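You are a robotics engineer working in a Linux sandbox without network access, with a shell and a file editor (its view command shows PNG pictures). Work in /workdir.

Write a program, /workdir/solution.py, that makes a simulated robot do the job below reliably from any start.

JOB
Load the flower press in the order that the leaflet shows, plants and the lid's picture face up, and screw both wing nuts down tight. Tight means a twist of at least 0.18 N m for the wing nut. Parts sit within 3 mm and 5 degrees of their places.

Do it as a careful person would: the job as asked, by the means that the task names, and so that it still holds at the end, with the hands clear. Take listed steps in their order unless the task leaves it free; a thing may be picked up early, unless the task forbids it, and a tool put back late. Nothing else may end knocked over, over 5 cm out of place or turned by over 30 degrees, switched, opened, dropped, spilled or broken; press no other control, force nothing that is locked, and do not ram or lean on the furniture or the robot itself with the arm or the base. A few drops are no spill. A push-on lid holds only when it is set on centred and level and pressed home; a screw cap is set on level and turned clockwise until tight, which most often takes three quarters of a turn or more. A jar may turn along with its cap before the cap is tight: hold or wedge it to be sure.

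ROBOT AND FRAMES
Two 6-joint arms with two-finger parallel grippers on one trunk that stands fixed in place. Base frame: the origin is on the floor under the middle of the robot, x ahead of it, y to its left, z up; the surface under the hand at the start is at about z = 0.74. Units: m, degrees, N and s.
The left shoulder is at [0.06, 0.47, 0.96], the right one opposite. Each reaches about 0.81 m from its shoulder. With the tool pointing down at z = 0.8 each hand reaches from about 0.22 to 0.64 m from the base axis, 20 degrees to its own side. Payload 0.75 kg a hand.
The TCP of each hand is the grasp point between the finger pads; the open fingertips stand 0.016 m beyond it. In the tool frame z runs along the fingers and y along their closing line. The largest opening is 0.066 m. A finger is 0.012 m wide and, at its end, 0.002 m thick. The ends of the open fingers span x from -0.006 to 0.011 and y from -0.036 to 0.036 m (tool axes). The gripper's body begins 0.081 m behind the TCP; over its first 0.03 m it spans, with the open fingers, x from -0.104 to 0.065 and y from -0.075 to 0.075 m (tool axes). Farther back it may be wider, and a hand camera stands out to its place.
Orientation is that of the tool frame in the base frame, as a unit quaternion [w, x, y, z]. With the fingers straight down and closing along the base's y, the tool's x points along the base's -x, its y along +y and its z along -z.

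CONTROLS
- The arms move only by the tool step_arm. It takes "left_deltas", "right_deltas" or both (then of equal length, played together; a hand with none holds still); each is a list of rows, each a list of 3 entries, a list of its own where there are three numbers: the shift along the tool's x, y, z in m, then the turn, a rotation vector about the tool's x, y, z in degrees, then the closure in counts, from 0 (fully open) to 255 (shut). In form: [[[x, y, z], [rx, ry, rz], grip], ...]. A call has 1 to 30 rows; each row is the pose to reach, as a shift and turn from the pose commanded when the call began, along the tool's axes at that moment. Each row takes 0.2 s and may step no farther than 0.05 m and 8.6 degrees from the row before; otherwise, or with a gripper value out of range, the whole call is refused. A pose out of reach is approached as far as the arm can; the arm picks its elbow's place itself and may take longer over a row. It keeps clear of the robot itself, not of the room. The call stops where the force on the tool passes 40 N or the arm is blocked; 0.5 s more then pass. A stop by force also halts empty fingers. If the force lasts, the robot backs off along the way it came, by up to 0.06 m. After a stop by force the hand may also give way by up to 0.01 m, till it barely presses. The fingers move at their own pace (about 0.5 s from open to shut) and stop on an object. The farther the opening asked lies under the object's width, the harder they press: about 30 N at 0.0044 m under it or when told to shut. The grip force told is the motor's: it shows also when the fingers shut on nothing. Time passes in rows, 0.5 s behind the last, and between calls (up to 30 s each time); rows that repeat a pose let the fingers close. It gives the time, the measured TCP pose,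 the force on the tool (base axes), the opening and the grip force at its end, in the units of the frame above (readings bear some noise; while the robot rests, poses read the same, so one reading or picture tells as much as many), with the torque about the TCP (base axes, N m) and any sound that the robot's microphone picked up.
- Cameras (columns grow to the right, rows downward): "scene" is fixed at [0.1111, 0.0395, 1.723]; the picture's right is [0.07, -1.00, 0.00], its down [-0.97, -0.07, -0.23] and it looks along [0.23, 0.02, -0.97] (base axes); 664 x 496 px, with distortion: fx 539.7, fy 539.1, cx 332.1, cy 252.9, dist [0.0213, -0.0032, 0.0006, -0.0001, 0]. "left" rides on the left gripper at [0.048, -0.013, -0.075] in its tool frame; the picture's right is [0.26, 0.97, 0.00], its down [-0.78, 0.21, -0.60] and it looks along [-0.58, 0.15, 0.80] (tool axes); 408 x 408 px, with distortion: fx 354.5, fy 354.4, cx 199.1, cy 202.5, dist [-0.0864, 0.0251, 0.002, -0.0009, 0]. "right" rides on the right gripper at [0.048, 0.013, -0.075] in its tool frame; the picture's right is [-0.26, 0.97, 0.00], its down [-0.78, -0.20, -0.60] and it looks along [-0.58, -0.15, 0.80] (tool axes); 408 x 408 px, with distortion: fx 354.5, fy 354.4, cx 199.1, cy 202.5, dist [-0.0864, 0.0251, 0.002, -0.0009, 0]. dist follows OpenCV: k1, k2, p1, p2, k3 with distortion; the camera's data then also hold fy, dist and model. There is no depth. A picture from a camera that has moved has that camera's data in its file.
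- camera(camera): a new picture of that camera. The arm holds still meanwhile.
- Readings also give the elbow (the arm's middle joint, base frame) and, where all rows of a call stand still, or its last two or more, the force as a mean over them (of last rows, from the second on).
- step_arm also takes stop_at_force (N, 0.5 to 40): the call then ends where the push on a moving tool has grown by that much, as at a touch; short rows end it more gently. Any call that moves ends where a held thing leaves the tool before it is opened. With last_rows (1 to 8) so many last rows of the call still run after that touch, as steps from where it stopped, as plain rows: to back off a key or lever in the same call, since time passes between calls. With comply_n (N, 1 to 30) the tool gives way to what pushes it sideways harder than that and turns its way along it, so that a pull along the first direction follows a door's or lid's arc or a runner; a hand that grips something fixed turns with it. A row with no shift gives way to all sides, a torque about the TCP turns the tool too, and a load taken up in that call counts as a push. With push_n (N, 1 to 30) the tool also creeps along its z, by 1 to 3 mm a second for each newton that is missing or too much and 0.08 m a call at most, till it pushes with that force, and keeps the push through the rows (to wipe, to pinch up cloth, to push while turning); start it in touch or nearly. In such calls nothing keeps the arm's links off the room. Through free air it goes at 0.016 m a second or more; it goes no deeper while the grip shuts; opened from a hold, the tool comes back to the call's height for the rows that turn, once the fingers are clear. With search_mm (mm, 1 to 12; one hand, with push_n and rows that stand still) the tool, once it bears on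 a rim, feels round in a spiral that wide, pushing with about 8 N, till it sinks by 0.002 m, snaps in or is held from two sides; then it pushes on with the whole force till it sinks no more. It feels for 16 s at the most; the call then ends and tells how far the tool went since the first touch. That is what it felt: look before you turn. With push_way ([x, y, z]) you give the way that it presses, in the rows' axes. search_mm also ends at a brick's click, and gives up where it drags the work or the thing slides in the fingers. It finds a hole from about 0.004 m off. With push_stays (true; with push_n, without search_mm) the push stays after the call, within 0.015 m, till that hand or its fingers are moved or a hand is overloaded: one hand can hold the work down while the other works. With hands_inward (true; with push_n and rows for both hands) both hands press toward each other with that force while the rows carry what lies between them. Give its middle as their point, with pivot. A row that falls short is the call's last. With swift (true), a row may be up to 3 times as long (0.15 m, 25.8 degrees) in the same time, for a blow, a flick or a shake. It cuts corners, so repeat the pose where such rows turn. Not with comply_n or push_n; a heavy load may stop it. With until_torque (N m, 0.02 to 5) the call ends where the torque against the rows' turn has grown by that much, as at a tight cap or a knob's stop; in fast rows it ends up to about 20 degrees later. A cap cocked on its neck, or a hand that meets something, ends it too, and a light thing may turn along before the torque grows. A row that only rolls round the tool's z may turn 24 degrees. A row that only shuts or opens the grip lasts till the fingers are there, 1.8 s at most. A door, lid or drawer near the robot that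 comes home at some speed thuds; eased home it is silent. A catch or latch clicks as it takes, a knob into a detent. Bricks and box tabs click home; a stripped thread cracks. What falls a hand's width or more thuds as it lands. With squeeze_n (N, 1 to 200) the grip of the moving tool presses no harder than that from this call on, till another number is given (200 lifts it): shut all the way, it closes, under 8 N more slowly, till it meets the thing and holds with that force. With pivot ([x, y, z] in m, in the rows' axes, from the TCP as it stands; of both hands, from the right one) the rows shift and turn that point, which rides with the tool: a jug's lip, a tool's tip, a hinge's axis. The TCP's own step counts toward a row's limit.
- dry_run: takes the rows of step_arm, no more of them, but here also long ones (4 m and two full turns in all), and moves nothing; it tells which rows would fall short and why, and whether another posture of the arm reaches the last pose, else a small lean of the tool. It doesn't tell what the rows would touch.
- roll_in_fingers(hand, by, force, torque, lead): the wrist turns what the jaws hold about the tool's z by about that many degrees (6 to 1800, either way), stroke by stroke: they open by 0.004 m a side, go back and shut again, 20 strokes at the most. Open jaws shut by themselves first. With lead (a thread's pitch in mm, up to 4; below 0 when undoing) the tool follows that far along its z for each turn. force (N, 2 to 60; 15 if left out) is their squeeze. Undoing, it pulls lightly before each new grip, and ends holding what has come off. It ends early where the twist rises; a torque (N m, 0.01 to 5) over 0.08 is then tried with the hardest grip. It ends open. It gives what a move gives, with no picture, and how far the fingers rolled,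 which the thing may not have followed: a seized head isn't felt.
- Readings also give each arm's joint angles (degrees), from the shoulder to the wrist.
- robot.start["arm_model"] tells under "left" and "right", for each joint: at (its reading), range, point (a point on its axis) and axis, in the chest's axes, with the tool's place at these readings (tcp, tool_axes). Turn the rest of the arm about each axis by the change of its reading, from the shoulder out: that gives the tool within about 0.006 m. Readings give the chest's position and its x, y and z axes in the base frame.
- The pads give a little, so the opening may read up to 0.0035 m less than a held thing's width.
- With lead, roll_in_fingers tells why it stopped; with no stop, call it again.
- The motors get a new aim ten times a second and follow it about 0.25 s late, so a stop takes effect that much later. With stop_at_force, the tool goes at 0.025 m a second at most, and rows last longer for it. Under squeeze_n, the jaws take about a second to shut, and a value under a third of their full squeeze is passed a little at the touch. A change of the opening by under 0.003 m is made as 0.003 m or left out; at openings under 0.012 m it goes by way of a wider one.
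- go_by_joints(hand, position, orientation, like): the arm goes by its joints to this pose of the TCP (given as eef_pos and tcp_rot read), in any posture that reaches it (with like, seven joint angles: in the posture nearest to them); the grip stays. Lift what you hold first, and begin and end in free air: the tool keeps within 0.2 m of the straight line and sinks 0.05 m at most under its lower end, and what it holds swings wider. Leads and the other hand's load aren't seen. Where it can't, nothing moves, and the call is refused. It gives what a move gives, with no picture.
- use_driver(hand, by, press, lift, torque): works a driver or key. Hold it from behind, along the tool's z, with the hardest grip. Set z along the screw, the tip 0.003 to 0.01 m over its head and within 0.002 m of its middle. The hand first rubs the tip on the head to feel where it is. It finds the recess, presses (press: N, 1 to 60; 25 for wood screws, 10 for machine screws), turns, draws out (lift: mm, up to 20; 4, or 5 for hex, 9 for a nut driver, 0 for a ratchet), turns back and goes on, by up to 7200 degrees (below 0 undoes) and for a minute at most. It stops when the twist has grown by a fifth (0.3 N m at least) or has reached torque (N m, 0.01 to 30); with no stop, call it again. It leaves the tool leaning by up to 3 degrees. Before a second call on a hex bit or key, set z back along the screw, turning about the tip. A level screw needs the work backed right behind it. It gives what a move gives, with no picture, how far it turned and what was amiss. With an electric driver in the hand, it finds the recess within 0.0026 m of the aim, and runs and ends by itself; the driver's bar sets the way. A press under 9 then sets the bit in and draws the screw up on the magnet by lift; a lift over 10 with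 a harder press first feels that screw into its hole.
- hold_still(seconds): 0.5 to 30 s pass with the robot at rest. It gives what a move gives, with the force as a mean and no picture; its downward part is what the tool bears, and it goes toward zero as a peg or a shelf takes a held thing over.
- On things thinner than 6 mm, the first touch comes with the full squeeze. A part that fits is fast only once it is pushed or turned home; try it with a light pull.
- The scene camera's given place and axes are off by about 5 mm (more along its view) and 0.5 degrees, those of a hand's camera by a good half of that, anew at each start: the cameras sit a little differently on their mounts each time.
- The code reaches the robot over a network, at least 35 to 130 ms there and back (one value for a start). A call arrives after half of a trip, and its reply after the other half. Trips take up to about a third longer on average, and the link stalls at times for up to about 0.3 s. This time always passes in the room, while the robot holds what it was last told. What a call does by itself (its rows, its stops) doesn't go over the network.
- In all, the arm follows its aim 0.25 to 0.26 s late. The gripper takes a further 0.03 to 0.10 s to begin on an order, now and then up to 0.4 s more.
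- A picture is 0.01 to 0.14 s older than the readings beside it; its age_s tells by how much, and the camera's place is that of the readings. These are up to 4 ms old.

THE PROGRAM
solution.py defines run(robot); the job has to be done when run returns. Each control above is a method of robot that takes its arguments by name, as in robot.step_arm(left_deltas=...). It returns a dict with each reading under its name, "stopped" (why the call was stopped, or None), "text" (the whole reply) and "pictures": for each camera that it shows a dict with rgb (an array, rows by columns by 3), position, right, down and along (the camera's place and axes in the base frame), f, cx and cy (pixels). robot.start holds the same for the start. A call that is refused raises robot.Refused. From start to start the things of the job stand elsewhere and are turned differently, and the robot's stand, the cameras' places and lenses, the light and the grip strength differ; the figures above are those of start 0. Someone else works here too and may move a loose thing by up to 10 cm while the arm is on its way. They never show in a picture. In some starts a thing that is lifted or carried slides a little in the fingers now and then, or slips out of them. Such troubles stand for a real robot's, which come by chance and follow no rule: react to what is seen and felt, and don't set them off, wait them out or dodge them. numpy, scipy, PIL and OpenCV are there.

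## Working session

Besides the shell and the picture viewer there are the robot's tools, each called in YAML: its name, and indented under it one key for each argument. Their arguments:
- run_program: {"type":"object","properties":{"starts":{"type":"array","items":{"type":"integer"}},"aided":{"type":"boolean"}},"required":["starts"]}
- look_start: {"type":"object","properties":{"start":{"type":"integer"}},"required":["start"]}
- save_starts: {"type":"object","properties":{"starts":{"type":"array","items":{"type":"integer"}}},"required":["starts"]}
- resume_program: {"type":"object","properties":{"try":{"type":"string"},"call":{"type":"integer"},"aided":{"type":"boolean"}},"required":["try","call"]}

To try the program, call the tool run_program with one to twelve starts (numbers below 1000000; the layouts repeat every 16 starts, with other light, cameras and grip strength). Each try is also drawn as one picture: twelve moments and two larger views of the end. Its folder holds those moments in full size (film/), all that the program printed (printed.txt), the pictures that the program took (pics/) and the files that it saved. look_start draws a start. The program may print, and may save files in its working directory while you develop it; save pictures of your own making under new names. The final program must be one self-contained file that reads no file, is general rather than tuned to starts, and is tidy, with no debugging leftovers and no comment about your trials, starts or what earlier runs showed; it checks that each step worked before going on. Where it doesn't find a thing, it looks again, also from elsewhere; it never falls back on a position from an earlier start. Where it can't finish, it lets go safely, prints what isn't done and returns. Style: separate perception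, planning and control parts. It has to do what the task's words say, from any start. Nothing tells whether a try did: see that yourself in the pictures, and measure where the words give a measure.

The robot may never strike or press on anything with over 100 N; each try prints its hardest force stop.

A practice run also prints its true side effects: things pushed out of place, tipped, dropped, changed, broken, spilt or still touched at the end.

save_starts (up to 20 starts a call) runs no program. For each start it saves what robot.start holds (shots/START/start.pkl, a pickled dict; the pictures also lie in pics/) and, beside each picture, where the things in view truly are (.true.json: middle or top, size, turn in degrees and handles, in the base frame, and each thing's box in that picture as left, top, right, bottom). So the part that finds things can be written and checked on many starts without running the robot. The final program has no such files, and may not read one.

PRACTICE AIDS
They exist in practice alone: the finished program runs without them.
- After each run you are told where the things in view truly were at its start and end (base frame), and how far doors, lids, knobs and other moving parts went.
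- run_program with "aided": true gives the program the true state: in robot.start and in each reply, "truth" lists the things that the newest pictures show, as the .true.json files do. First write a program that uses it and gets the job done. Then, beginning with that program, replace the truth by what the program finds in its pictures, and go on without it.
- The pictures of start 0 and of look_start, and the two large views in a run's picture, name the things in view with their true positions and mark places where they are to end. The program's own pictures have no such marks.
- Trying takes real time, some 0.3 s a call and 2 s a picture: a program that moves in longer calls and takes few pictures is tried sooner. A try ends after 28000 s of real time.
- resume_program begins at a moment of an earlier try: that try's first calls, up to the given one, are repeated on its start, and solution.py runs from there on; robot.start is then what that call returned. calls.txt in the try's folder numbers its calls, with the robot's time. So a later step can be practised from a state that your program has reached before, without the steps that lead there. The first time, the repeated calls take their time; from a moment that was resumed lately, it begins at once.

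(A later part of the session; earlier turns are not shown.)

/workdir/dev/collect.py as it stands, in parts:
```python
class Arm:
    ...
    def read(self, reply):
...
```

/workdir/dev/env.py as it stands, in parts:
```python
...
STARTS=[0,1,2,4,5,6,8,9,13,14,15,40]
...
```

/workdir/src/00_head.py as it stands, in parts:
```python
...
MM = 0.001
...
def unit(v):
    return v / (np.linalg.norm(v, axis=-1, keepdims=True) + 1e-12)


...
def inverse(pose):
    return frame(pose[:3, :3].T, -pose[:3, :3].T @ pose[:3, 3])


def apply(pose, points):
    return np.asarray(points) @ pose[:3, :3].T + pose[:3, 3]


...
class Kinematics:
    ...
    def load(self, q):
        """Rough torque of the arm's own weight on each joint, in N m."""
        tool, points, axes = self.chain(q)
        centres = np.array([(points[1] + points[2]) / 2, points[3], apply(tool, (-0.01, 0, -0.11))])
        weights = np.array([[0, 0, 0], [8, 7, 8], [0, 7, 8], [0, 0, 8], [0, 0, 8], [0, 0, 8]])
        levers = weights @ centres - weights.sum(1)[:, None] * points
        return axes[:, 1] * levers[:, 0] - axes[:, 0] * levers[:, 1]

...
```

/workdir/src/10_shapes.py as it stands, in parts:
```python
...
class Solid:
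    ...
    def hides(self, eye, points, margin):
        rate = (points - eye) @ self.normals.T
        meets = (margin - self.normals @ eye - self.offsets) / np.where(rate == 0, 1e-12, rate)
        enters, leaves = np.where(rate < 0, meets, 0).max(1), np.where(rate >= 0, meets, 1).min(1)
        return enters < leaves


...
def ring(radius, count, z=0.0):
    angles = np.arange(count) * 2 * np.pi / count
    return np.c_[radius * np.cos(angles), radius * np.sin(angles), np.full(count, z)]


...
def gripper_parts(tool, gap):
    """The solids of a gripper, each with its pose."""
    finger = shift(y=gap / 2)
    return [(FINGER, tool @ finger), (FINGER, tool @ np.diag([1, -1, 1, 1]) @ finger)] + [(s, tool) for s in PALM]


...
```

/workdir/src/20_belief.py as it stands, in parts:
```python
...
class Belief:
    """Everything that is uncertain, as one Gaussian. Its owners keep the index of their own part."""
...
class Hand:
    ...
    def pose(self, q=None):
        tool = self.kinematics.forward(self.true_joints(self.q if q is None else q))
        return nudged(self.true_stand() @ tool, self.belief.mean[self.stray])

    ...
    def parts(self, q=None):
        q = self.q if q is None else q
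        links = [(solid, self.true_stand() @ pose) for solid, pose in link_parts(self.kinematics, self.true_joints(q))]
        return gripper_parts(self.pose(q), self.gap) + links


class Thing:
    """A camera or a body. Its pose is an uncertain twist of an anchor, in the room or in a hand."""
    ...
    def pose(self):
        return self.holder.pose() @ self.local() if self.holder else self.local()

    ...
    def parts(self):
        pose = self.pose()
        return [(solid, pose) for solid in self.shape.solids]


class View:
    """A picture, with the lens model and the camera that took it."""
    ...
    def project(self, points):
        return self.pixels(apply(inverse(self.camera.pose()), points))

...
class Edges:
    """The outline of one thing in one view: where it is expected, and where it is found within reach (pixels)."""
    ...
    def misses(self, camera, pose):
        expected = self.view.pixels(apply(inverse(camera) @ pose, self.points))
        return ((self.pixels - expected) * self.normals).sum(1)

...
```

View /workdir/view/m.png

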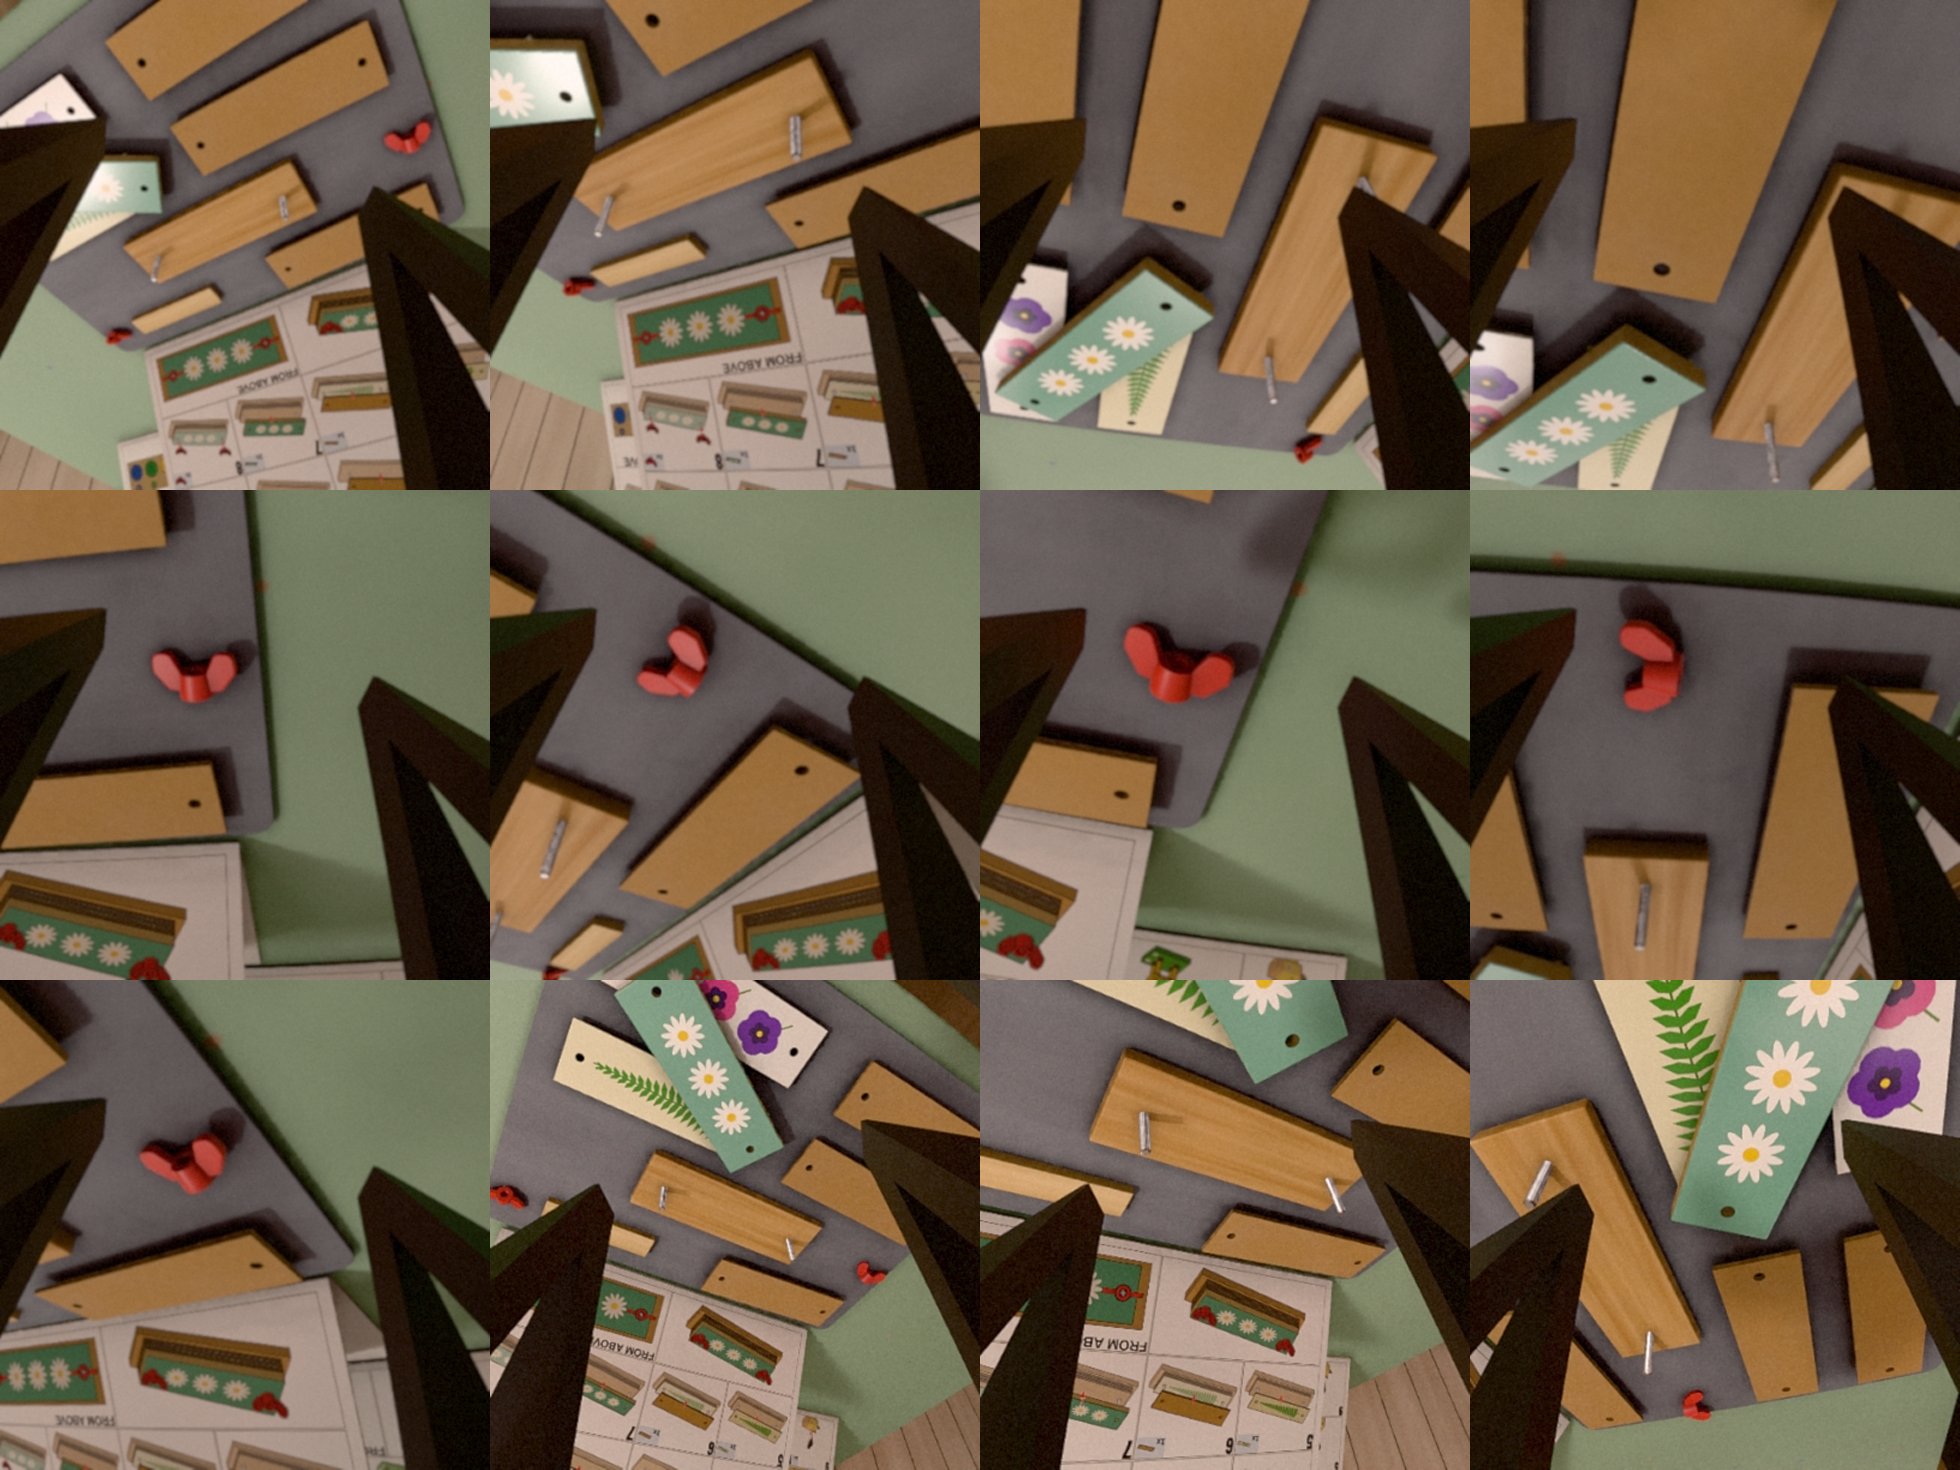

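```bash
cd /workdir/src && python3 - <<'E'
s=open('10_shapes.py').read()
s=s.replace("        return enters < leaves\n","        return (enters > 0) & (enters < leaves)\n")
open('10_shapes.py','w').write(s)
E
cd ../dev; python3 p1.py 0
```

```text
0 left fingers (np.float64(0.9868421052631579), np.int64(75)) [ 0.38  0.64 -2.1   0.04  0.1  -0.09] [0.24 0.28 0.33 0.13 0.18 0.1 ]
0 right fingers (np.float64(1.0), np.int64(76)) [ 4.38 -0.15 -1.68 -0.2   0.6  -0.1 ] [0.25 0.34 0.34 0.14 0.19 0.12]
   scene scene 0.92 970 res 0.19 moved [-3.01 -0.9   3.1   0.35  0.04 -0.03] sd [8.  8.  8.  0.6 0.6 0.6] 0.8s
   left over 0.86 596 res 0.33 moved [-2.59 -1.33  0.01 -1.49 -1.02 -0.64] sd [14.28 14.33 14.38  3.06  3.01  2.96] 0.6s
   left observe 0.78 290 res 0.28 moved [-1.04  0.6  -0.12 -0.01  0.19 -0.34] sd [2.06 2.41 1.9  0.25 0.31 0.23] 0.2s
   left hover 0.88 488 res 0.31 moved [ 0.33  0.1  -0.16  0.08  0.06  0.02] sd [0.88 0.76 1.01 0.2  0.24 0.15] 0.2s
   left hover 0.87 358 res 0.33 moved [-0.15 -0.44  0.26 -0.07 -0.05 -0.03] sd [0.53 0.51 0.58 0.11 0.11 0.09] 0.2s
   left nut 0.83 107 res 0.38 moved [-0.02 -0.14  0.1   0.12  0.06 -0.05] sd [1.08 0.9  0.74 0.17 0.19 0.14] 0.1s
   left nut 0.69 232 res 0.22 moved [ 0.08 -0.02 -0.27  0.1  -0.05 -0.03] sd [0.76 0.76 0.77 0.18 0.16 0.14] 0.1s
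   left nut 0.92 71 res 0.35 moved [ 0.09  0.19  0.28  0.02  0.01 -0.1 ] sd [0.71 0.68 0.74 0.19 0.18 0.15] 0.1s
   left nut 0.92 251 res 0.25 moved [-0.29  0.82  0.71  0.09 -0.07 -0.02] sd [0.68 0.67 0.83 0.16 0.17 0.14] 0.2s
   left nut 0.86 166 res 0.17 moved [-0.04 -0.72 -0.55 -0.05 -0.04 -0.09] sd [0.68 0.67 0.79 0.17 0.16 0.16] 0.2s
   right over 0.90 710 res 0.19 moved [-3.26  0.04  3.4   4.    1.7   0.36] sd [15.14 14.37 17.69  3.29  2.92  2.96] 0.8s
   right observe 0.88 387 res 0.24 moved [-1.24 -2.13 -1.21 -0.12 -0.21  0.09] sd [1.45 2.42 1.31 0.2  0.26 0.21] 0.2s
   right hover 0.95 557 res 0.23 moved [-0.44 -0.77  0.74  0.22  0.22  0.07] sd [0.82 0.93 1.1  0.21 0.23 0.15] 0.2s
   right hover 0.97 446 res 0.17 moved [ 0.12  0.16  0.05 -0.03  0.01  0.01] sd [0.46 0.47 0.45 0.09 0.09 0.09] 0.2s
   right nut 0.58 19 res 0.23 moved [-1.48 -0.62 -0.69  0.03  0.16  0.01] sd [1.1  1.07 0.81 0.17 0.19 0.14] 0.1s
   right nut 0.68 125 res 0.36 moved [-1.5   1.32  0.38  0.09  0.1  -0.27] sd [0.85 0.8  0.83 0.18 0.17 0.14] 0.1s
   right nut 0.45 10 res 0.09 moved [ 0.05  0.43 -0.1   0.04  0.01  0.01] sd [0.74 0.71 0.71 0.18 0.18 0.15] 0.1s
   right nut 0.50 18 res 0.09 moved [ 0.37  0.35  0.94  0.01 -0.14  0.02] sd [0.94 0.67 0.87 0.16 0.2  0.16] 0.1s
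    left [ 0.06 -0.35 -0.16 -0.36 -1.64 -0.47] [ 0.   -0.    0.06  0.16 -0.08  0.  ] [-5.93 -0.51  0.65 -0.19  0.42 -0.  ] [ 0.37  0.89 -2.23  0.17  0.14 -0.02]
    right [-1.15 -0.7   0.22  2.91 -2.78 -1.08] [ 0.    0.03  0.17 -0.27 -0.64  0.  ] [-9.31  0.11  1.91  0.46  0.22 -0.  ] [ 4.62 -0.12 -1.45 -0.19  0.4  -0.09]
```

View /workdir/view/m.png

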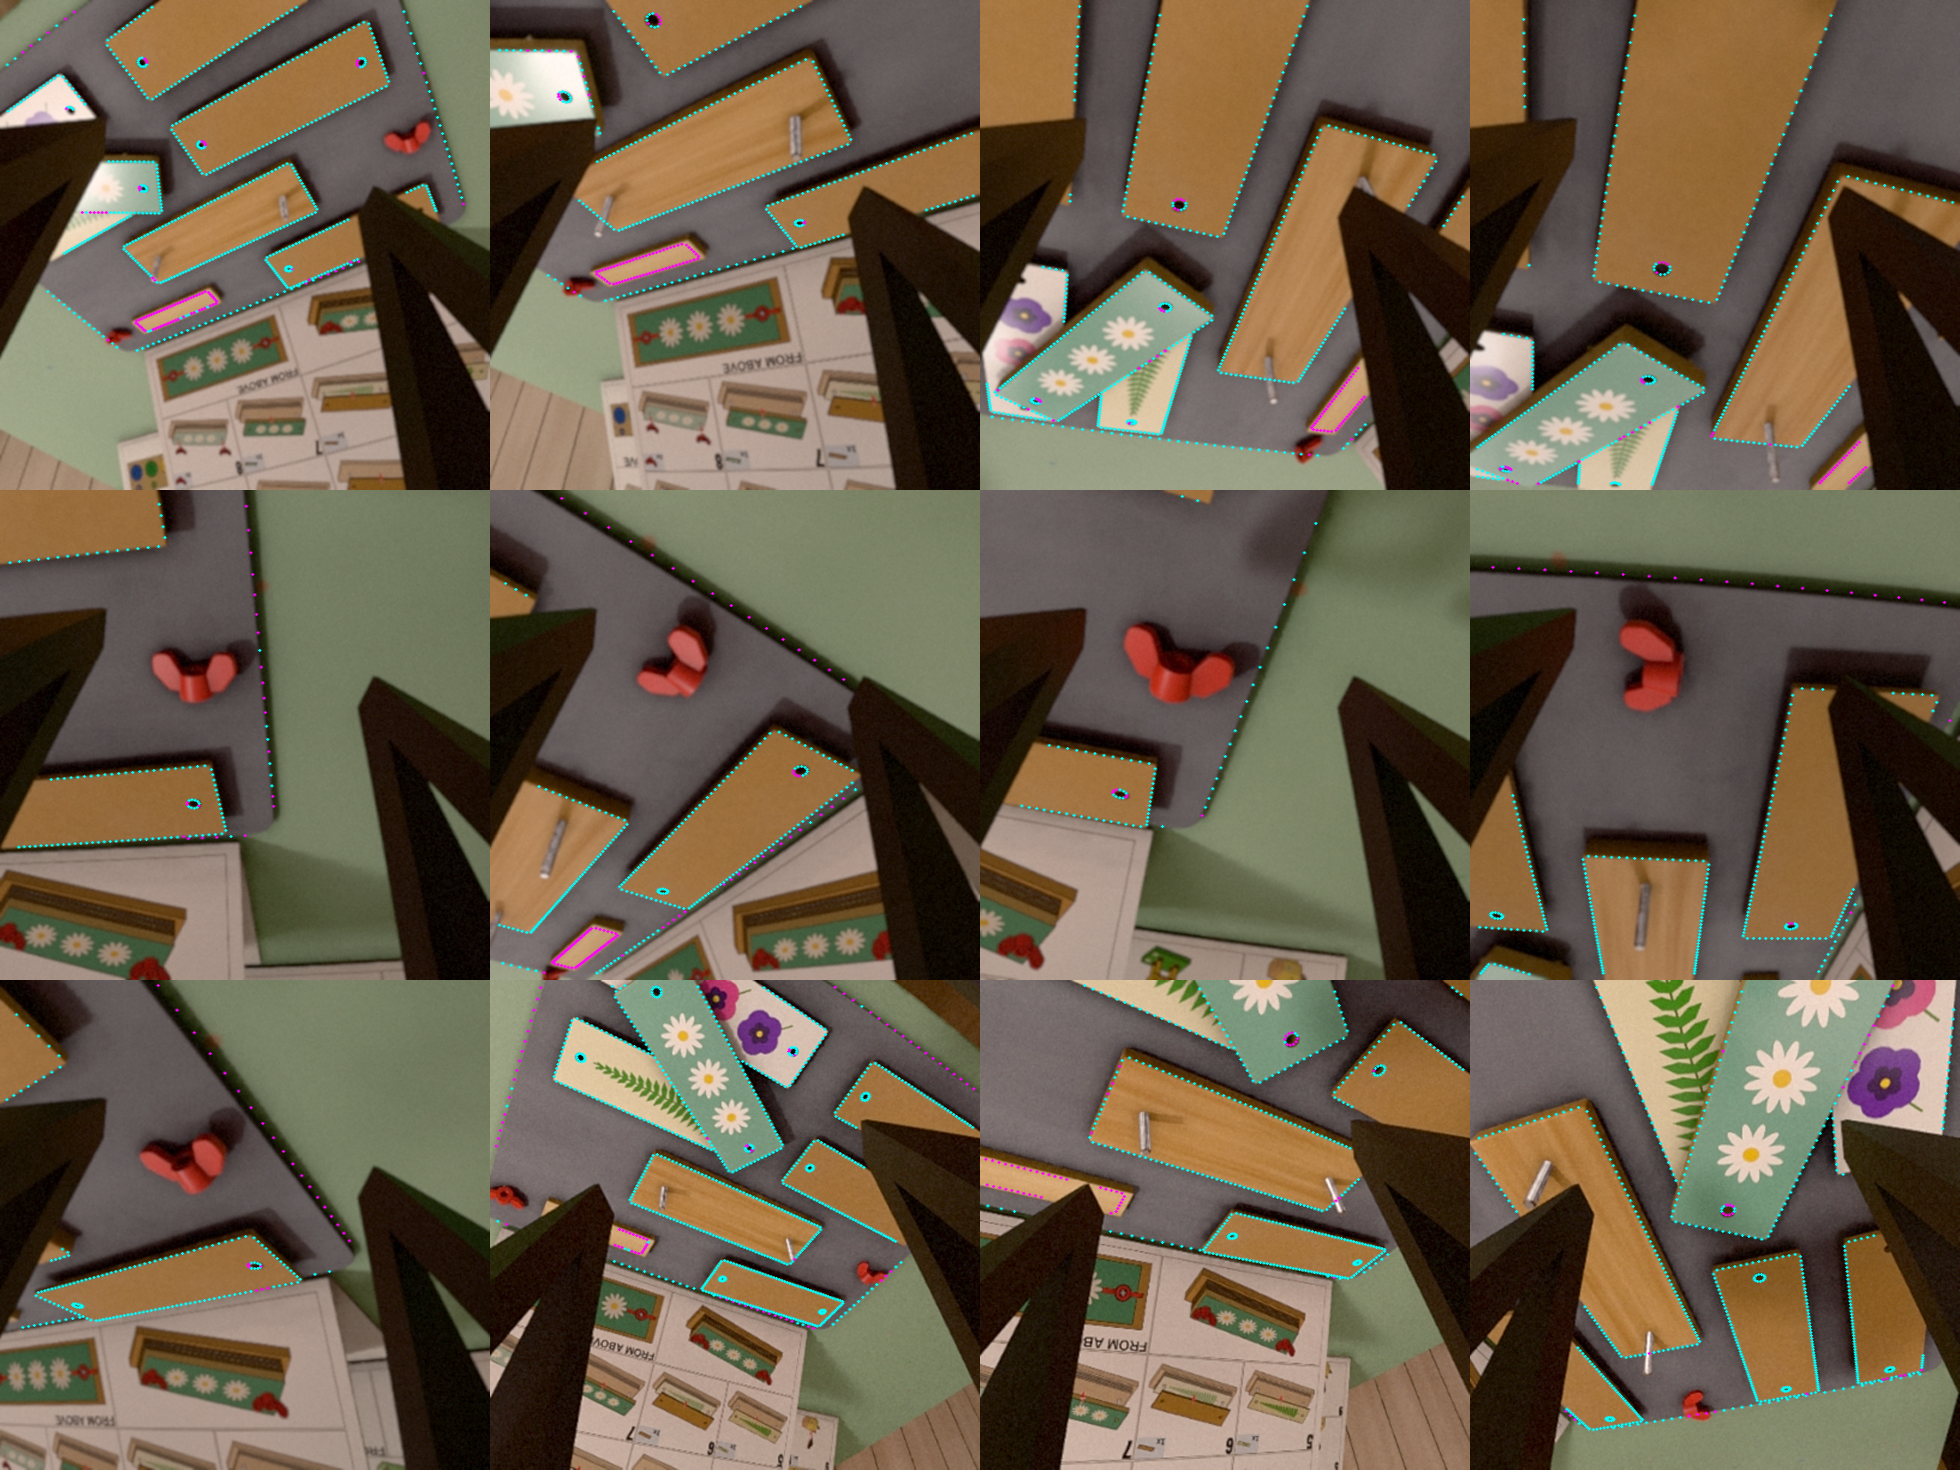

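```bash
cd /workdir/dev; (python3 p1.py 1 2 4 5 6 > /tmp/a.txt &  python3 p1.py 8 9 13 14 15 40 > /tmp/b.txt; wait); cat /tmp/a.txt /tmp/b.txt | grep -E "over|fingers|^    " | cut -c1-170
cat > p2.py <<'E'
from env import *
import collections
SH={'base':BASE,'board':BOARD,'rest':REST,**PLATES}
R=collections.defaultdict(list);HO=collections.defaultdict(list)
for s in STARTS:
    for l,cam,sh,T in pickle.load(open(f'/tmp/V{s}.pkl','rb')):
        if sh[1]<200 or sh[0]<.6 or l['cam']=='scene': continue
        B=Belief();v=View(l['pic'],Thing(B,cam));TT=[Thing(B,p,shape=SH[k],kind=k) for k,p in T]
        own=gripper_parts(cam@inverse(CAMERA_MOUNTS[l['cam']]),.066)
        for t in TT:
            e=Edges(v,t,[p for o in TT if o is not t and o.kind!='board' for p in o.parts()]+own,5 if t.kind in('rest','board') else 2.5)
            if not len(e.points): continue
            P=t.pose();m=e.misses(cam,P);eye=apply(inverse(P),cam[:3,3])
            for k in range(6):
                i=(e.edge==k)&e.found
                if i.sum()<6: continue
                if k<4:
                    n=ring(1,4)[k];sc=((v.project(apply(P,e.points[i]+MM*n))-v.project(apply(P,e.points[i])))*e.normals[i]).sum(1)
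                    R[t.kind,k if t.kind in('board','rest') else k%2,((eye-e.points[i].mean(0))@n>0)].append((np.median(m[i]/sc),np.median(m[i]),sc.mean()))
                elif i.sum()==12:
                    c=HOLES[k-4];A=np.array([((v.project(apply(P,e.points[i]+MM*d))-v.project(apply(P,e.points[i])))*e.normals[i]).sum(1) for d in (unit(c),np.array([0,1,0]),unit(e.points[i]-c))]).T
                    x=np.linalg.lstsq(A,m[i],rcond=None)[0];w=unit((eye-c)[:2]);HO[t.kind].append((*x,np.array([x[0]*np.sign(c[0]),x[1]])@w,np.linalg.norm(eye-c)))
for k in sorted(R): a=np.array(R[k]);print(k,len(a),'mm,px,scale',np.median(a,0),'mad',np.median(abs(a-np.median(a,0)),0)[:2])
for k in HO: a=np.array(HO[k]);print('hole',k,len(a),'out,y,r,toward eye,dist',np.median(a,0),np.median(abs(a-np.median(a,0)),0),'near',np.median(a[a[:,4]<.22],0))
E
python3 p2.py
```

```text
1 left fingers (np.float64(0.9868421052631579), np.int64(75)) [-1.24 -0.13  2.72 -0.18  0.12  0.2 ] [0.22 0.26 0.3  0.12 0.17 0.1 ]
1 right fingers (np.float64(0.9605263157894737), np.int64(73)) [ 2.48  2.57 -6.43 -0.3  -0.02 -0.17] [0.27 0.38 0.37 0.16 0.19 0.12]
   left over 0.95 692 res 0.28 moved [-3.17 -3.39 -0.28 -0.72 -0.89  1.38] sd [14.35 14.47 14.41  2.96  3.12  2.96] 0.9s
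   left hover 0.98 541 res 0.29 moved [ 0.22 -0.11  0.06  0.   -0.22  0.  ] sd [0.9  0.73 0.97 0.19 0.24 0.15] 0.3s
   left hover 0.97 358 res 0.22 moved [-0.33  0.11 -0.09 -0.01 -0.07  0.01] sd [0.53 0.48 0.56 0.1  0.12 0.09] 0.3s
    left [-0.14  0.15 -0.33  0.13 -1.05  1.18] [ 0.    0.01  0.02 -0.21  0.39  0.  ] [-5.49 -0.22  0.23 -0.04 -0.1   0.  ] [-1.35 -0.26  2.72 -0.25  0.2   0.16]
    right [-0.17 -0.14  0.2  -1.07  1.34  0.59] [ 0.   -0.01  0.05  0.   -0.24  0.  ] [ 0.86  5.09  0.21 -0.07 -0.12 -0.  ] [ 2.74  3.16 -6.15 -0.04 -0.24 -0.02]
2 left fingers (np.float64(1.0), np.int64(76)) [ 0.32 -0.62  2.86 -0.08  0.02  0.3 ] [0.21 0.26 0.3  0.12 0.17 0.1 ]
2 right fingers (np.float64(0.9736842105263158), np.int64(74)) [-1.53 -0.51 -0.11 -0.02 -0.22  0.05] [0.23 0.27 0.31 0.12 0.17 0.1 ]
   left over 0.95 705 res 0.15 moved [-0.12 -0.51 -0.05  0.32 -0.31  1.39] sd [14.57 14.61 15.34  3.07  3.06  2.95] 1.0s
   left hover 0.98 543 res 0.21 moved [-0.25 -0.22 -0.1  -0.15 -0.04 -0.02] sd [0.86 0.78 0.97 0.19 0.23 0.15] 0.3s
   left hover 0.96 342 res 0.26 moved [-0.13  0.3   0.04  0.   -0.06  0.06] sd [0.5  0.48 0.53 0.1  0.11 0.09] 0.2s
   right over 0.93 699 res 0.14 moved [ 2.01 -2.5   2.31  0.52  1.88  0.63] sd [14.94 14.5  17.21  3.21  3.    2.95] 1.0s
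   right hover 0.96 554 res 0.20 moved [ 0.13 -0.45  0.17  0.05  0.06  0.03] sd [0.81 0.84 0.98 0.2  0.23 0.15] 0.3s
   right hover 0.97 366 res 0.19 moved [ 0.01  0.27  0.01 -0.06 -0.04 -0.02] sd [0.45 0.49 0.49 0.09 0.09 0.09] 0.3s
    left [ 0.19 -0.17  0.3  -0.42 -0.05  1.52] [ 0.   -0.   -0.01 -0.43  0.21  0.  ] [ 0.65  0.29 -0.12  0.02 -0.06 -0.  ] [ 0.4  -0.97  3.11 -0.25 -0.1   0.2 ]
    right [-0.68  0.06 -0.4   1.79  0.85 -1.21] [ 0.    0.01  0.04 -0.08 -0.07  0.  ] [ 0.58  0.05  0.15  0.09 -0.03 -0.  ] [-1.47 -0.53 -0.1  -0.03 -0.26  0.05]
4 left fingers (np.float64(1.0), np.int64(76)) [ 2.56  0.09 -5.4  -0.1   0.26  0.29] [0.26 0.31 0.36 0.13 0.19 0.11]
4 right fingers (np.float64(1.0), np.int64(75)) [-1.4   0.19  2.41 -0.12 -0.22 -0.  ] [0.22 0.26 0.3  0.12 0.17 0.1 ]
   left over 0.89 587 res 0.21 moved [-3.73 -2.61 -2.01 -1.29 -1.81  0.26] sd [14.46 14.57 15.93  3.06  3.11  2.95] 0.9s
   left hover 0.85 454 res 0.47 moved [ 0.61 -0.22  0.71 -0.04  0.13  0.07] sd [0.91 0.79 1.02 0.2  0.24 0.15] 0.3s
   left hover 0.85 346 res 0.47 moved [-0.1   0.18 -0.04  0.02  0.02  0.11] sd [0.53 0.5  0.56 0.1  0.11 0.09] 0.2s
   right over 0.88 630 res 0.21 moved [ 2.29 -3.09  2.56  0.86  1.81  0.72] sd [14.99 14.65 18.05  3.18  3.04  2.98] 0.9s
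   right hover 0.93 545 res 0.23 moved [-0.03 -0.29  0.43  0.17 -0.12  0.03] sd [0.94 0.96 1.11 0.2  0.23 0.15] 0.3s
   right hover 0.91 375 res 0.22 moved [ 0.32 -0.2   0.19  0.1   0.   -0.01] sd [0.5  0.49 0.46 0.1  0.1  0.1 ] 0.3s
    left [ 0.03  0.12  0.07 -0.29 -2.27  0.38] [ 0.   -0.01  0.06  0.04  0.03  0.  ] [-7.43 -0.34  1.11 -0.07 -0.15 -0.  ] [ 2.8   0.08 -5.34 -0.09  0.09  0.29]
    right [-0.61  0.31 -0.14  2.13  0.32 -1.08] [ 0.   -0.01  0.04 -0.3   0.34  0.  ] [ 1.64 -1.95  1.62  0.18 -0.15 -0.  ] [-1.46  0.45  2.48  0.   -0.2   0.08]
5 left fingers (np.float64(0.9868421052631579), np.int64(75)) [-1.02 -0.5  -2.44  0.13 -0.03 -0.08] [0.23 0.27 0.33 0.12 0.17 0.1 ]
5 right fingers (np.float64(1.0), np.int64(76)) [ 0.64 -0.13 -2.88 -0.06 -0.13 -0.09] [0.25 0.3  0.33 0.13 0.18 0.11]
   left over 0.90 538 res 0.19 moved [-0.51  2.21  0.98 -1.15  0.31 -3.05] sd [14.16 14.24 14.06  2.99  3.07  2.97] 0.9s
   left hover 0.88 350 res 0.35 moved [-0.29  0.01 -0.54 -0.08 -0.13 -0.  ] sd [0.91 0.74 1.03 0.2  0.25 0.15] 0.3s
   left hover 0.88 259 res 0.29 moved [ 0.06 -0.01 -0.07 -0.   -0.08 -0.01] sd [0.57 0.52 0.62 0.11 0.12 0.1 ] 0.2s
    left [-0.31  0.05  0.1   1.25 -0.67 -3.58] [ 0.    0.02  0.01 -0.04  0.08  0.  ] [-2.14  1.72  1.16 -0.11 -0.17  0.  ] [-1.1  -0.73 -2.46  0.03  0.02 -0.14]
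    right [ 0.38  0.13  0.89 -0.15 -1.03 -0.97] [ 0.   -0.05 -0.03 -0.18 -0.53  0.  ] [-0.17  1.02  1.29 -0.06 -0.14  0.  ] [ 1.01  0.04 -2.53  0.02 -0.43 -0.05]
6 left fingers (np.float64(0.9736842105263158), np.int64(74)) [ 2.78  1.45 -4.6  -0.22  0.34 -0.02] [0.27 0.31 0.35 0.13 0.19 0.11]
6 right fingers (np.float64(0.9459459459459459), np.int64(70)) [ 0.2   3.57  0.22 -0.66  0.13 -0.31] [0.24 0.35 0.34 0.16 0.19 0.12]
   left over 0.96 735 res 0.15 moved [-2.12  1.12 -1.42 -1.22 -1.77 -2.02] sd [14.15 14.26 14.15  2.89  3.16  2.97] 1.0s
   left hover 0.98 547 res 0.20 moved [ 0.27  0.11 -0.09  0.04  0.06 -0.02] sd [0.92 0.72 0.94 0.19 0.25 0.15] 0.3s
   left hover 0.97 381 res 0.20 moved [-0.05 -0.11  0.1   0.04 -0.08 -0.02] sd [0.55 0.47 0.56 0.1  0.12 0.09] 0.3s
    left [ 0.02 -0.02 -0.17 -0.06 -2.01 -1.9 ] [ 0.   -0.02  0.01  0.1  -0.06  0.  ] [-8.26  0.84  0.05 -0.13  0.19 -0.  ] [ 2.9   1.74 -4.68 -0.08  0.28  0.06]
    right [ 0.44  0.51 -0.08  1.67  2.56 -0.15] [ 0.   -0.07 -0.08 -0.31  0.37  0.  ] [ 4.99 -6.88 11.26  0.44  0.51  0.  ] [ 0.46  3.27  0.21 -0.81 -0.04 -0.39]
8 left fingers (np.float64(0.9868421052631579), np.int64(75)) [-0.08  0.72 -1.15 -0.06 -0.05 -0.14] [0.23 0.28 0.33 0.13 0.18 0.1 ]
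8 right fingers (np.float64(0.9864864864864865), np.int64(73)) [-2.03 -2.32  4.24  0.21 -0.19  0.58] [0.23 0.28 0.3  0.13 0.18 0.11]
   left over 0.86 516 res 0.20 moved [ 3.71  0.15  1.01  3.82  0.25 -0.84] sd [14.35 14.45 14.72  3.01  3.09  2.96] 0.9s
   left hover 0.81 220 res 0.34 moved [-0.02 -0.12 -0.11  0.12 -0.15  0.05] sd [0.89 0.75 1.   0.2  0.25 0.15] 0.2s
   left hover 0.94 185 res 0.23 moved [0.17 0.3  0.18 0.04 0.02 0.12] sd [0.59 0.52 0.57 0.11 0.14 0.09] 0.2s
   right over 0.85 421 res 0.25 moved [-5.45  6.07  1.23  2.07  0.42 -5.  ] sd [15.24 14.51 18.53  3.25  2.94  3.01] 0.8s
   right hover 0.98 456 res 0.21 moved [ 0.01 -1.72 -0.01  0.01 -0.09 -0.02] sd [0.96 1.15 1.21 0.21 0.22 0.15] 0.3s
   right hover 0.99 308 res 0.20 moved [ 0.51  0.34  0.28 -0.04  0.04  0.02] sd [0.53 0.56 0.52 0.1  0.1  0.1 ] 0.2s
    left [ 0.42  0.26 -0.06 -2.57  2.28 -0.11] [ 0.   -0.01  0.01 -0.08  0.03  0.  ] [ 4.56 -5.08  0.67  0.36 -0.19 -0.  ] [-0.04  0.84 -1.24  0.01 -0.06 -0.11]
    right [-0.14  0.8  -0.33  1.2  -1.34  5.11] [ 0.   -0.04 -0.09  0.04  0.01  0.  ] [-4.66 -3.65  2.3  -0.07 -0.02 -0.  ] [-2.   -2.45  4.2   0.14 -0.19  0.54]
9 left fingers (np.float64(0.8947368421052632), np.int64(68)) [ 3.69 -2.1  -2.91 -0.08  0.13  0.3 ] [0.31 0.46 0.37 0.2  0.22 0.15]
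9 right fingers (np.float64(0.9868421052631579), np.int64(75)) [-0.12  0.66 -1.52 -0.25  0.03 -0.05] [0.23 0.3  0.33 0.14 0.18 0.11]
   left over 0.97 709 res 0.19 moved [ 1.94  2.69  0.71  1.45  0.4  -0.11] sd [14.47 14.5  15.28  3.09  3.05  2.95] 1.0s
   left hover 0.99 515 res 0.18 moved [-0.13  0.19  0.23 -0.11 -0.01  0.01] sd [0.89 0.79 0.97 0.22 0.26 0.15] 0.3s
   left hover 0.98 327 res 0.20 moved [-0.01  0.32 -0.07  0.03 -0.    0.03] sd [0.5  0.48 0.55 0.1  0.11 0.09] 0.3s
   right over 0.96 723 res 0.18 moved [ 4.79 -5.95  7.53  0.72  3.54 -0.95] sd [14.91 14.5  17.21  3.21  3.    2.95] 1.0s
   right hover 0.92 549 res 0.19 moved [-0.26 -0.36  0.09  0.22 -0.09  0.05] sd [0.84 0.84 1.   0.21 0.22 0.15] 0.3s
   right hover 0.98 401 res 0.17 moved [-0.38  0.06 -0.16 -0.07 -0.04  0.12] sd [0.44 0.44 0.44 0.09 0.09 0.08] 0.3s
    left [ 0.31 -0.15  0.27 -0.7   1.32  0.17] [ 0.    0.02 -0.01 -0.12  0.06  0.  ] [ 5.01  0.26  0.1  -0.05 -0.06 -0.  ] [ 3.76 -2.16 -2.86 -0.1   0.08  0.28]
    right [-0.8  -0.17 -0.09  2.71  1.91  0.24] [ 0.   -0.   -0.09 -0.04  0.17  0.  ] [ 4.61 -2.01  0.7   0.32  0.42 -0.  ] [-0.24  0.86 -1.47 -0.16  0.09  0.01]
13 left fingers (np.float64(0.9868421052631579), np.int64(75)) [ 1.27 -1.44  1.96  0.37  0.33  0.  ] [0.22 0.29 0.32 0.13 0.18 0.11]
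13 right fingers (np.float64(0.9868421052631579), np.int64(75)) [ 0.53 -0.06 -1.01 -0.12 -0.06  0.24] [0.23 0.28 0.33 0.13 0.18 0.1 ]
   left over 0.86 514 res 0.25 moved [-1.43 -1.15  0.05  0.19 -0.71 -0.28] sd [14.57 14.57 15.31  3.09  3.04  2.95] 0.8s
   left hover 0.80 234 res 0.30 moved [-0.02  0.11  0.08 -0.32 -0.1  -0.03] sd [0.88 0.78 1.04 0.2  0.24 0.15] 0.3s
   left hover 0.88 183 res 0.25 moved [ 0.06  0.19 -0.62  0.04 -0.01 -0.01] sd [0.56 0.5  0.59 0.1  0.13 0.09] 0.2s
   right over 0.87 414 res 0.20 moved [-4.53  9.76 -1.41 -1.08 -2.75 -2.39] sd [14.91 14.49 17.19  3.21  3.    2.95] 0.7s
   right hover 0.97 450 res 0.25 moved [ 0.33 -0.55  0.68  0.18 -0.08  0.09] sd [0.85 0.92 1.1  0.2  0.23 0.15] 0.2s
   right hover 0.97 249 res 0.21 moved [ 0.22 -0.08 -0.09  0.06  0.   -0.04] sd [0.47 0.49 0.53 0.1  0.09 0.09] 0.2s
    left [ 0.06  0.35  0.1  -0.12 -0.29 -0.35] [ 0.   -0.01 -0.06 -0.42  0.3   0.  ] [-1.72  0.72  0.63  0.02 -0.26 -0.  ] [ 1.4  -1.94  2.34  0.12  0.15 -0.15]
    right [ 0.3   0.89 -0.09 -2.45 -0.88  2.53] [ 0.   -0.04 -0.06 -0.26  0.25  0.  ] [-7.12  4.64  3.46 -0.24 -0.2   0.  ] [ 0.72  0.03 -0.87 -0.08 -0.22  0.26]
14 left fingers (np.float64(1.0), np.int64(76)) [ 0.39  0.16 -3.23  0.03  0.03 -0.13] [0.25 0.3  0.34 0.13 0.18 0.11]
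14 right fingers (np.float64(1.0), np.int64(76)) [-1.66 -1.53  3.18 -0.07  0.06  0.14] [0.21 0.26 0.29 0.12 0.17 0.1 ]
   left over 0.89 701 res 0.22 moved [-2.82 -0.49  2.12 -3.01  1.77  2.41] sd [14.09 14.14 13.83  2.92  3.12  2.96] 1.0s
   left hover 0.85 558 res 0.21 moved [ 0.15  0.09  0.15 -0.04  0.02  0.02] sd [0.92 0.72 0.96 0.19 0.25 0.15] 0.3s
   left hover 0.86 417 res 0.19 moved [ 0.07  0.04 -0.01 -0.05 -0.03  0.04] sd [0.56 0.49 0.6  0.1  0.12 0.1 ] 0.3s
    left [-1.05  0.23  0.07  3.42  0.05  0.97] [ 0.    0.   -0.03 -0.03  0.23  0.  ] [-0.16  3.36  1.6  -0.17 -0.16  0.  ] [ 0.51  0.16 -3.2   0.03 -0.06 -0.13]
    right [-0.21 -0.19  0.28  1.68 -0.7  -1.37] [ 0.   -0.01  0.01  0.18  0.09  0.  ] [-0.48 -0.79  2.36  0.14  0.31 -0.  ] [-1.78 -2.01  2.87 -0.31  0.22 -0.01]
15 left fingers (np.float64(1.0), np.int64(76)) [-2.18  0.22  0.25 -0.23 -0.25  0.05] [0.23 0.27 0.31 0.13 0.17 0.1 ]
15 right fingers (np.float64(1.0), np.int64(76)) [-0.29 -1.18  0.28 -0.09 -0.11  0.1 ] [0.23 0.27 0.31 0.12 0.17 0.1 ]
   left over 0.87 609 res 0.27 moved [-1.19 -1.72  0.71 -0.86  0.63  2.59] sd [14.27 14.53 14.66  2.87  3.21  2.96] 1.0s
   left hover 0.86 482 res 0.32 moved [-0.08  0.14 -0.28  0.01 -0.05  0.05] sd [0.9  0.72 0.93 0.18 0.23 0.15] 0.3s
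   left hover 0.88 363 res 0.27 moved [ 0.05  0.2  -0.17 -0.   -0.07 -0.05] sd [0.52 0.48 0.57 0.1  0.11 0.09] 0.3s
    left [-0.26  0.32 -0.35  0.96  0.33  2.21] [ 0.   -0.01  0.01 -0.28  0.05  0.  ] [-0.54  1.35  0.37 -0.05 -0.07  0.  ] [-2.17  0.25  0.3  -0.21 -0.27  0.06]
    right [ 0.58 -0.26  0.12 -0.72  1.25 -3.34] [ 0.   -0.06  0.02  0.    0.02  0.  ] [-15.21  -7.76   5.75   0.02  -0.02   0.  ] [-0.28 -1.19  0.27 -0.09 -0.11  0.09]
40 left fingers (np.float64(0.9866666666666667), np.int64(74)) [-0.88  0.39  4.23 -0.12 -0.    0.11] [0.22 0.26 0.29 0.12 0.17 0.1 ]
40 right fingers (np.float64(1.0), np.int64(76)) [-0.64 -0.68  0.88  0.16 -0.07  0.23] [0.22 0.27 0.31 0.12 0.17 0.1 ]
   left over 0.86 519 res 0.17 moved [ 2.69  0.28  0.42  3.86  0.03 -0.88] sd [14.45 14.56 14.72  3.    3.09  2.96] 0.6s
   left hover 0.79 221 res 0.30 moved [ 0.16  0.14 -0.36  0.11 -0.1   0.12] sd [0.86 0.73 0.96 0.19 0.25 0.15] 0.2s
   left hover 0.94 167 res 0.22 moved [-0.05  0.23  0.26  0.01  0.01  0.03] sd [0.59 0.54 0.58 0.11 0.14 0.1 ] 0.1s
   right over 0.86 423 res 0.20 moved [-6.11  7.47  1.46  1.82  0.02 -5.22] sd [15.18 14.45 18.52  3.26  2.94  3.01] 0.6s
   right hover 0.96 446 res 0.19 moved [ 0.21 -2.08  0.63  0.22 -0.01  0.17] sd [0.96 1.15 1.22 0.2  0.22 0.15] 0.2s
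   right hover 0.99 309 res 0.15 moved [ 0.55 -0.51 -0.03 -0.01  0.   -0.  ] sd [0.54 0.59 0.52 0.11 0.11 0.1 ] 0.2s
    left [ 0.36  0.26  0.03 -2.6   2.27 -0.17] [ 0.   -0.01  0.   -0.02 -0.03  0.  ] [ 4.35 -5.37  0.19  0.31 -0.2  -0.  ] [-0.84  0.38  4.2  -0.12 -0.02  0.11]
    right [-0.12  0.88 -0.29  1.07 -1.36  5.17] [ 0.   -0.03 -0.1  -0.1  -0.23  0.  ] [-5.08 -2.72  3.77 -0.07 -0.11 -0.  ] [-0.48 -0.39  1.11  0.3  -0.23  0.31]
('base', 0, np.False_) 83 mm,px,scale [-0.49 -0.31  0.62] mad [0.18 0.13]
('base', 0, np.True_) 105 mm,px,scale [-0.22 -0.28  1.28] mad [0.11 0.19]
('base', 1, np.False_) 122 mm,px,scale [-0.33 -0.33  1.03] mad [0.06 0.08]
('base', 1, np.True_) 91 mm,px,scale [-0.25 -0.32  1.31] mad [0.06 0.1 ]
('board', 0, np.False_) 35 mm,px,scale [-0.87 -0.43  0.44] mad [0.34 0.15]
('board', 0, np.True_) 12 mm,px,scale [0.38 0.7  1.8 ] mad [0.55 0.98]
('board', 1, np.False_) 71 mm,px,scale [-0.13 -0.09  0.56] mad [0.43 0.26]
('board', 2, np.False_) 37 mm,px,scale [-0.44 -0.35  0.46] mad [0.25 0.18]
('board', 2, np.True_) 7 mm,px,scale [-2.02 -4.57  2.32] mad [1.76 0.46]
('board', 3, np.False_) 18 mm,px,scale [-0.45 -0.5   1.18] mad [0.68 0.86]
('board', 3, np.True_) 1 mm,px,scale [-1.16 -1.2   1.05] mad [0. 0.]
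('card', 0, np.False_) 178 mm,px,scale [-0.04 -0.04  0.87] mad [0.14 0.12]
('card', 0, np.True_) 92 mm,px,scale [0.03 0.02 0.94] mad [0.14 0.14]
('card', 1, np.False_) 217 mm,px,scale [0.07 0.07 1.09] mad [0.08 0.07]
('card', 1, np.True_) 180 mm,px,scale [0.1  0.1  1.05] mad [0.08 0.08]
('fern', 0, np.False_) 32 mm,px,scale [-0.09 -0.06  0.97] mad [0.17 0.15]
('fern', 0, np.True_) 38 mm,px,scale [-0.24 -0.21  0.97] mad [0.16 0.16]
('fern', 1, np.False_) 99 mm,px,scale [0.1  0.12 1.22] mad [0.14 0.18]
('fern', 1, np.True_) 21 mm,px,scale [-0.03 -0.05  1.05] mad [0.1  0.14]
('lid', 0, np.False_) 41 mm,px,scale [-0.29 -0.21  0.68] mad [0.26 0.18]
('lid', 0, np.True_) 35 mm,px,scale [-0.22 -0.13  0.8 ] mad [0.13 0.09]
('lid', 1, np.False_) 56 mm,px,scale [-0.17 -0.14  0.76] mad [0.16 0.13]
('lid', 1, np.True_) 55 mm,px,scale [-0.03 -0.06  0.89] mad [0.14 0.13]
('pansy', 0, np.False_) 17 mm,px,scale [-0.1  -0.06  0.48] mad [0.2  0.08]
('pansy', 0, np.True_) 12 mm,px,scale [-0.06 -0.05  0.89] mad [0.16 0.14]
('pansy', 1, np.False_) 13 mm,px,scale [0.1  0.1  1.07] mad [0.1 0.1]
('pansy', 1, np.True_) 50 mm,px,scale [0.06 0.08 1.24] mad [0.12 0.16]
('rest', 0, np.False_) 30 mm,px,scale [4.9  2.38 0.49] mad [0.28 0.2 ]
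('rest', 0, np.True_) 3 mm,px,scale [4.6 4.6 1. ] mad [0.59 0.08]
('rest', 1, np.False_) 51 mm,px,scale [1.97 1.18 0.61] mad [0.15 0.15]
('rest', 2, np.False_) 10 mm,px,scale [5.45 3.98 0.73] mad [0.17 0.11]
('rest', 2, np.True_) 25 mm,px,scale [5.27 3.18 0.6 ] mad [0.22 0.52]
('rest', 3, np.True_) 54 mm,px,scale [2.04 1.44 0.69] mad [0.12 0.18]
hole card 178 out,y,r,toward eye,dist [ 0.85  0.08  0.   -0.58  0.3 ] [0.13 0.09 0.12 0.31 0.06] near [ 0.83  0.01  0.1  -0.44  0.19]
hole lid 40 out,y,r,toward eye,dist [ 0.9   0.16  0.05 -0.49  0.31] [0.36 0.25 0.12 0.66 0.04] near [ 0.53  0.12  0.24 -0.54  0.19]
hole pansy 10 out,y,r,toward eye,dist [ 1.16 -0.06  0.22 -1.11  0.37] [0.33 0.1  0.17 0.39 0.01] near [ 0.4  -0.09  0.47  0.39  0.19]
hole fern 48 out,y,r,toward eye,dist [0.75 0.03 0.24 0.15 0.27] [0.23 0.07 0.14 0.55 0.03] near [ 0.29  0.03  0.43 -0.18  0.19]
```

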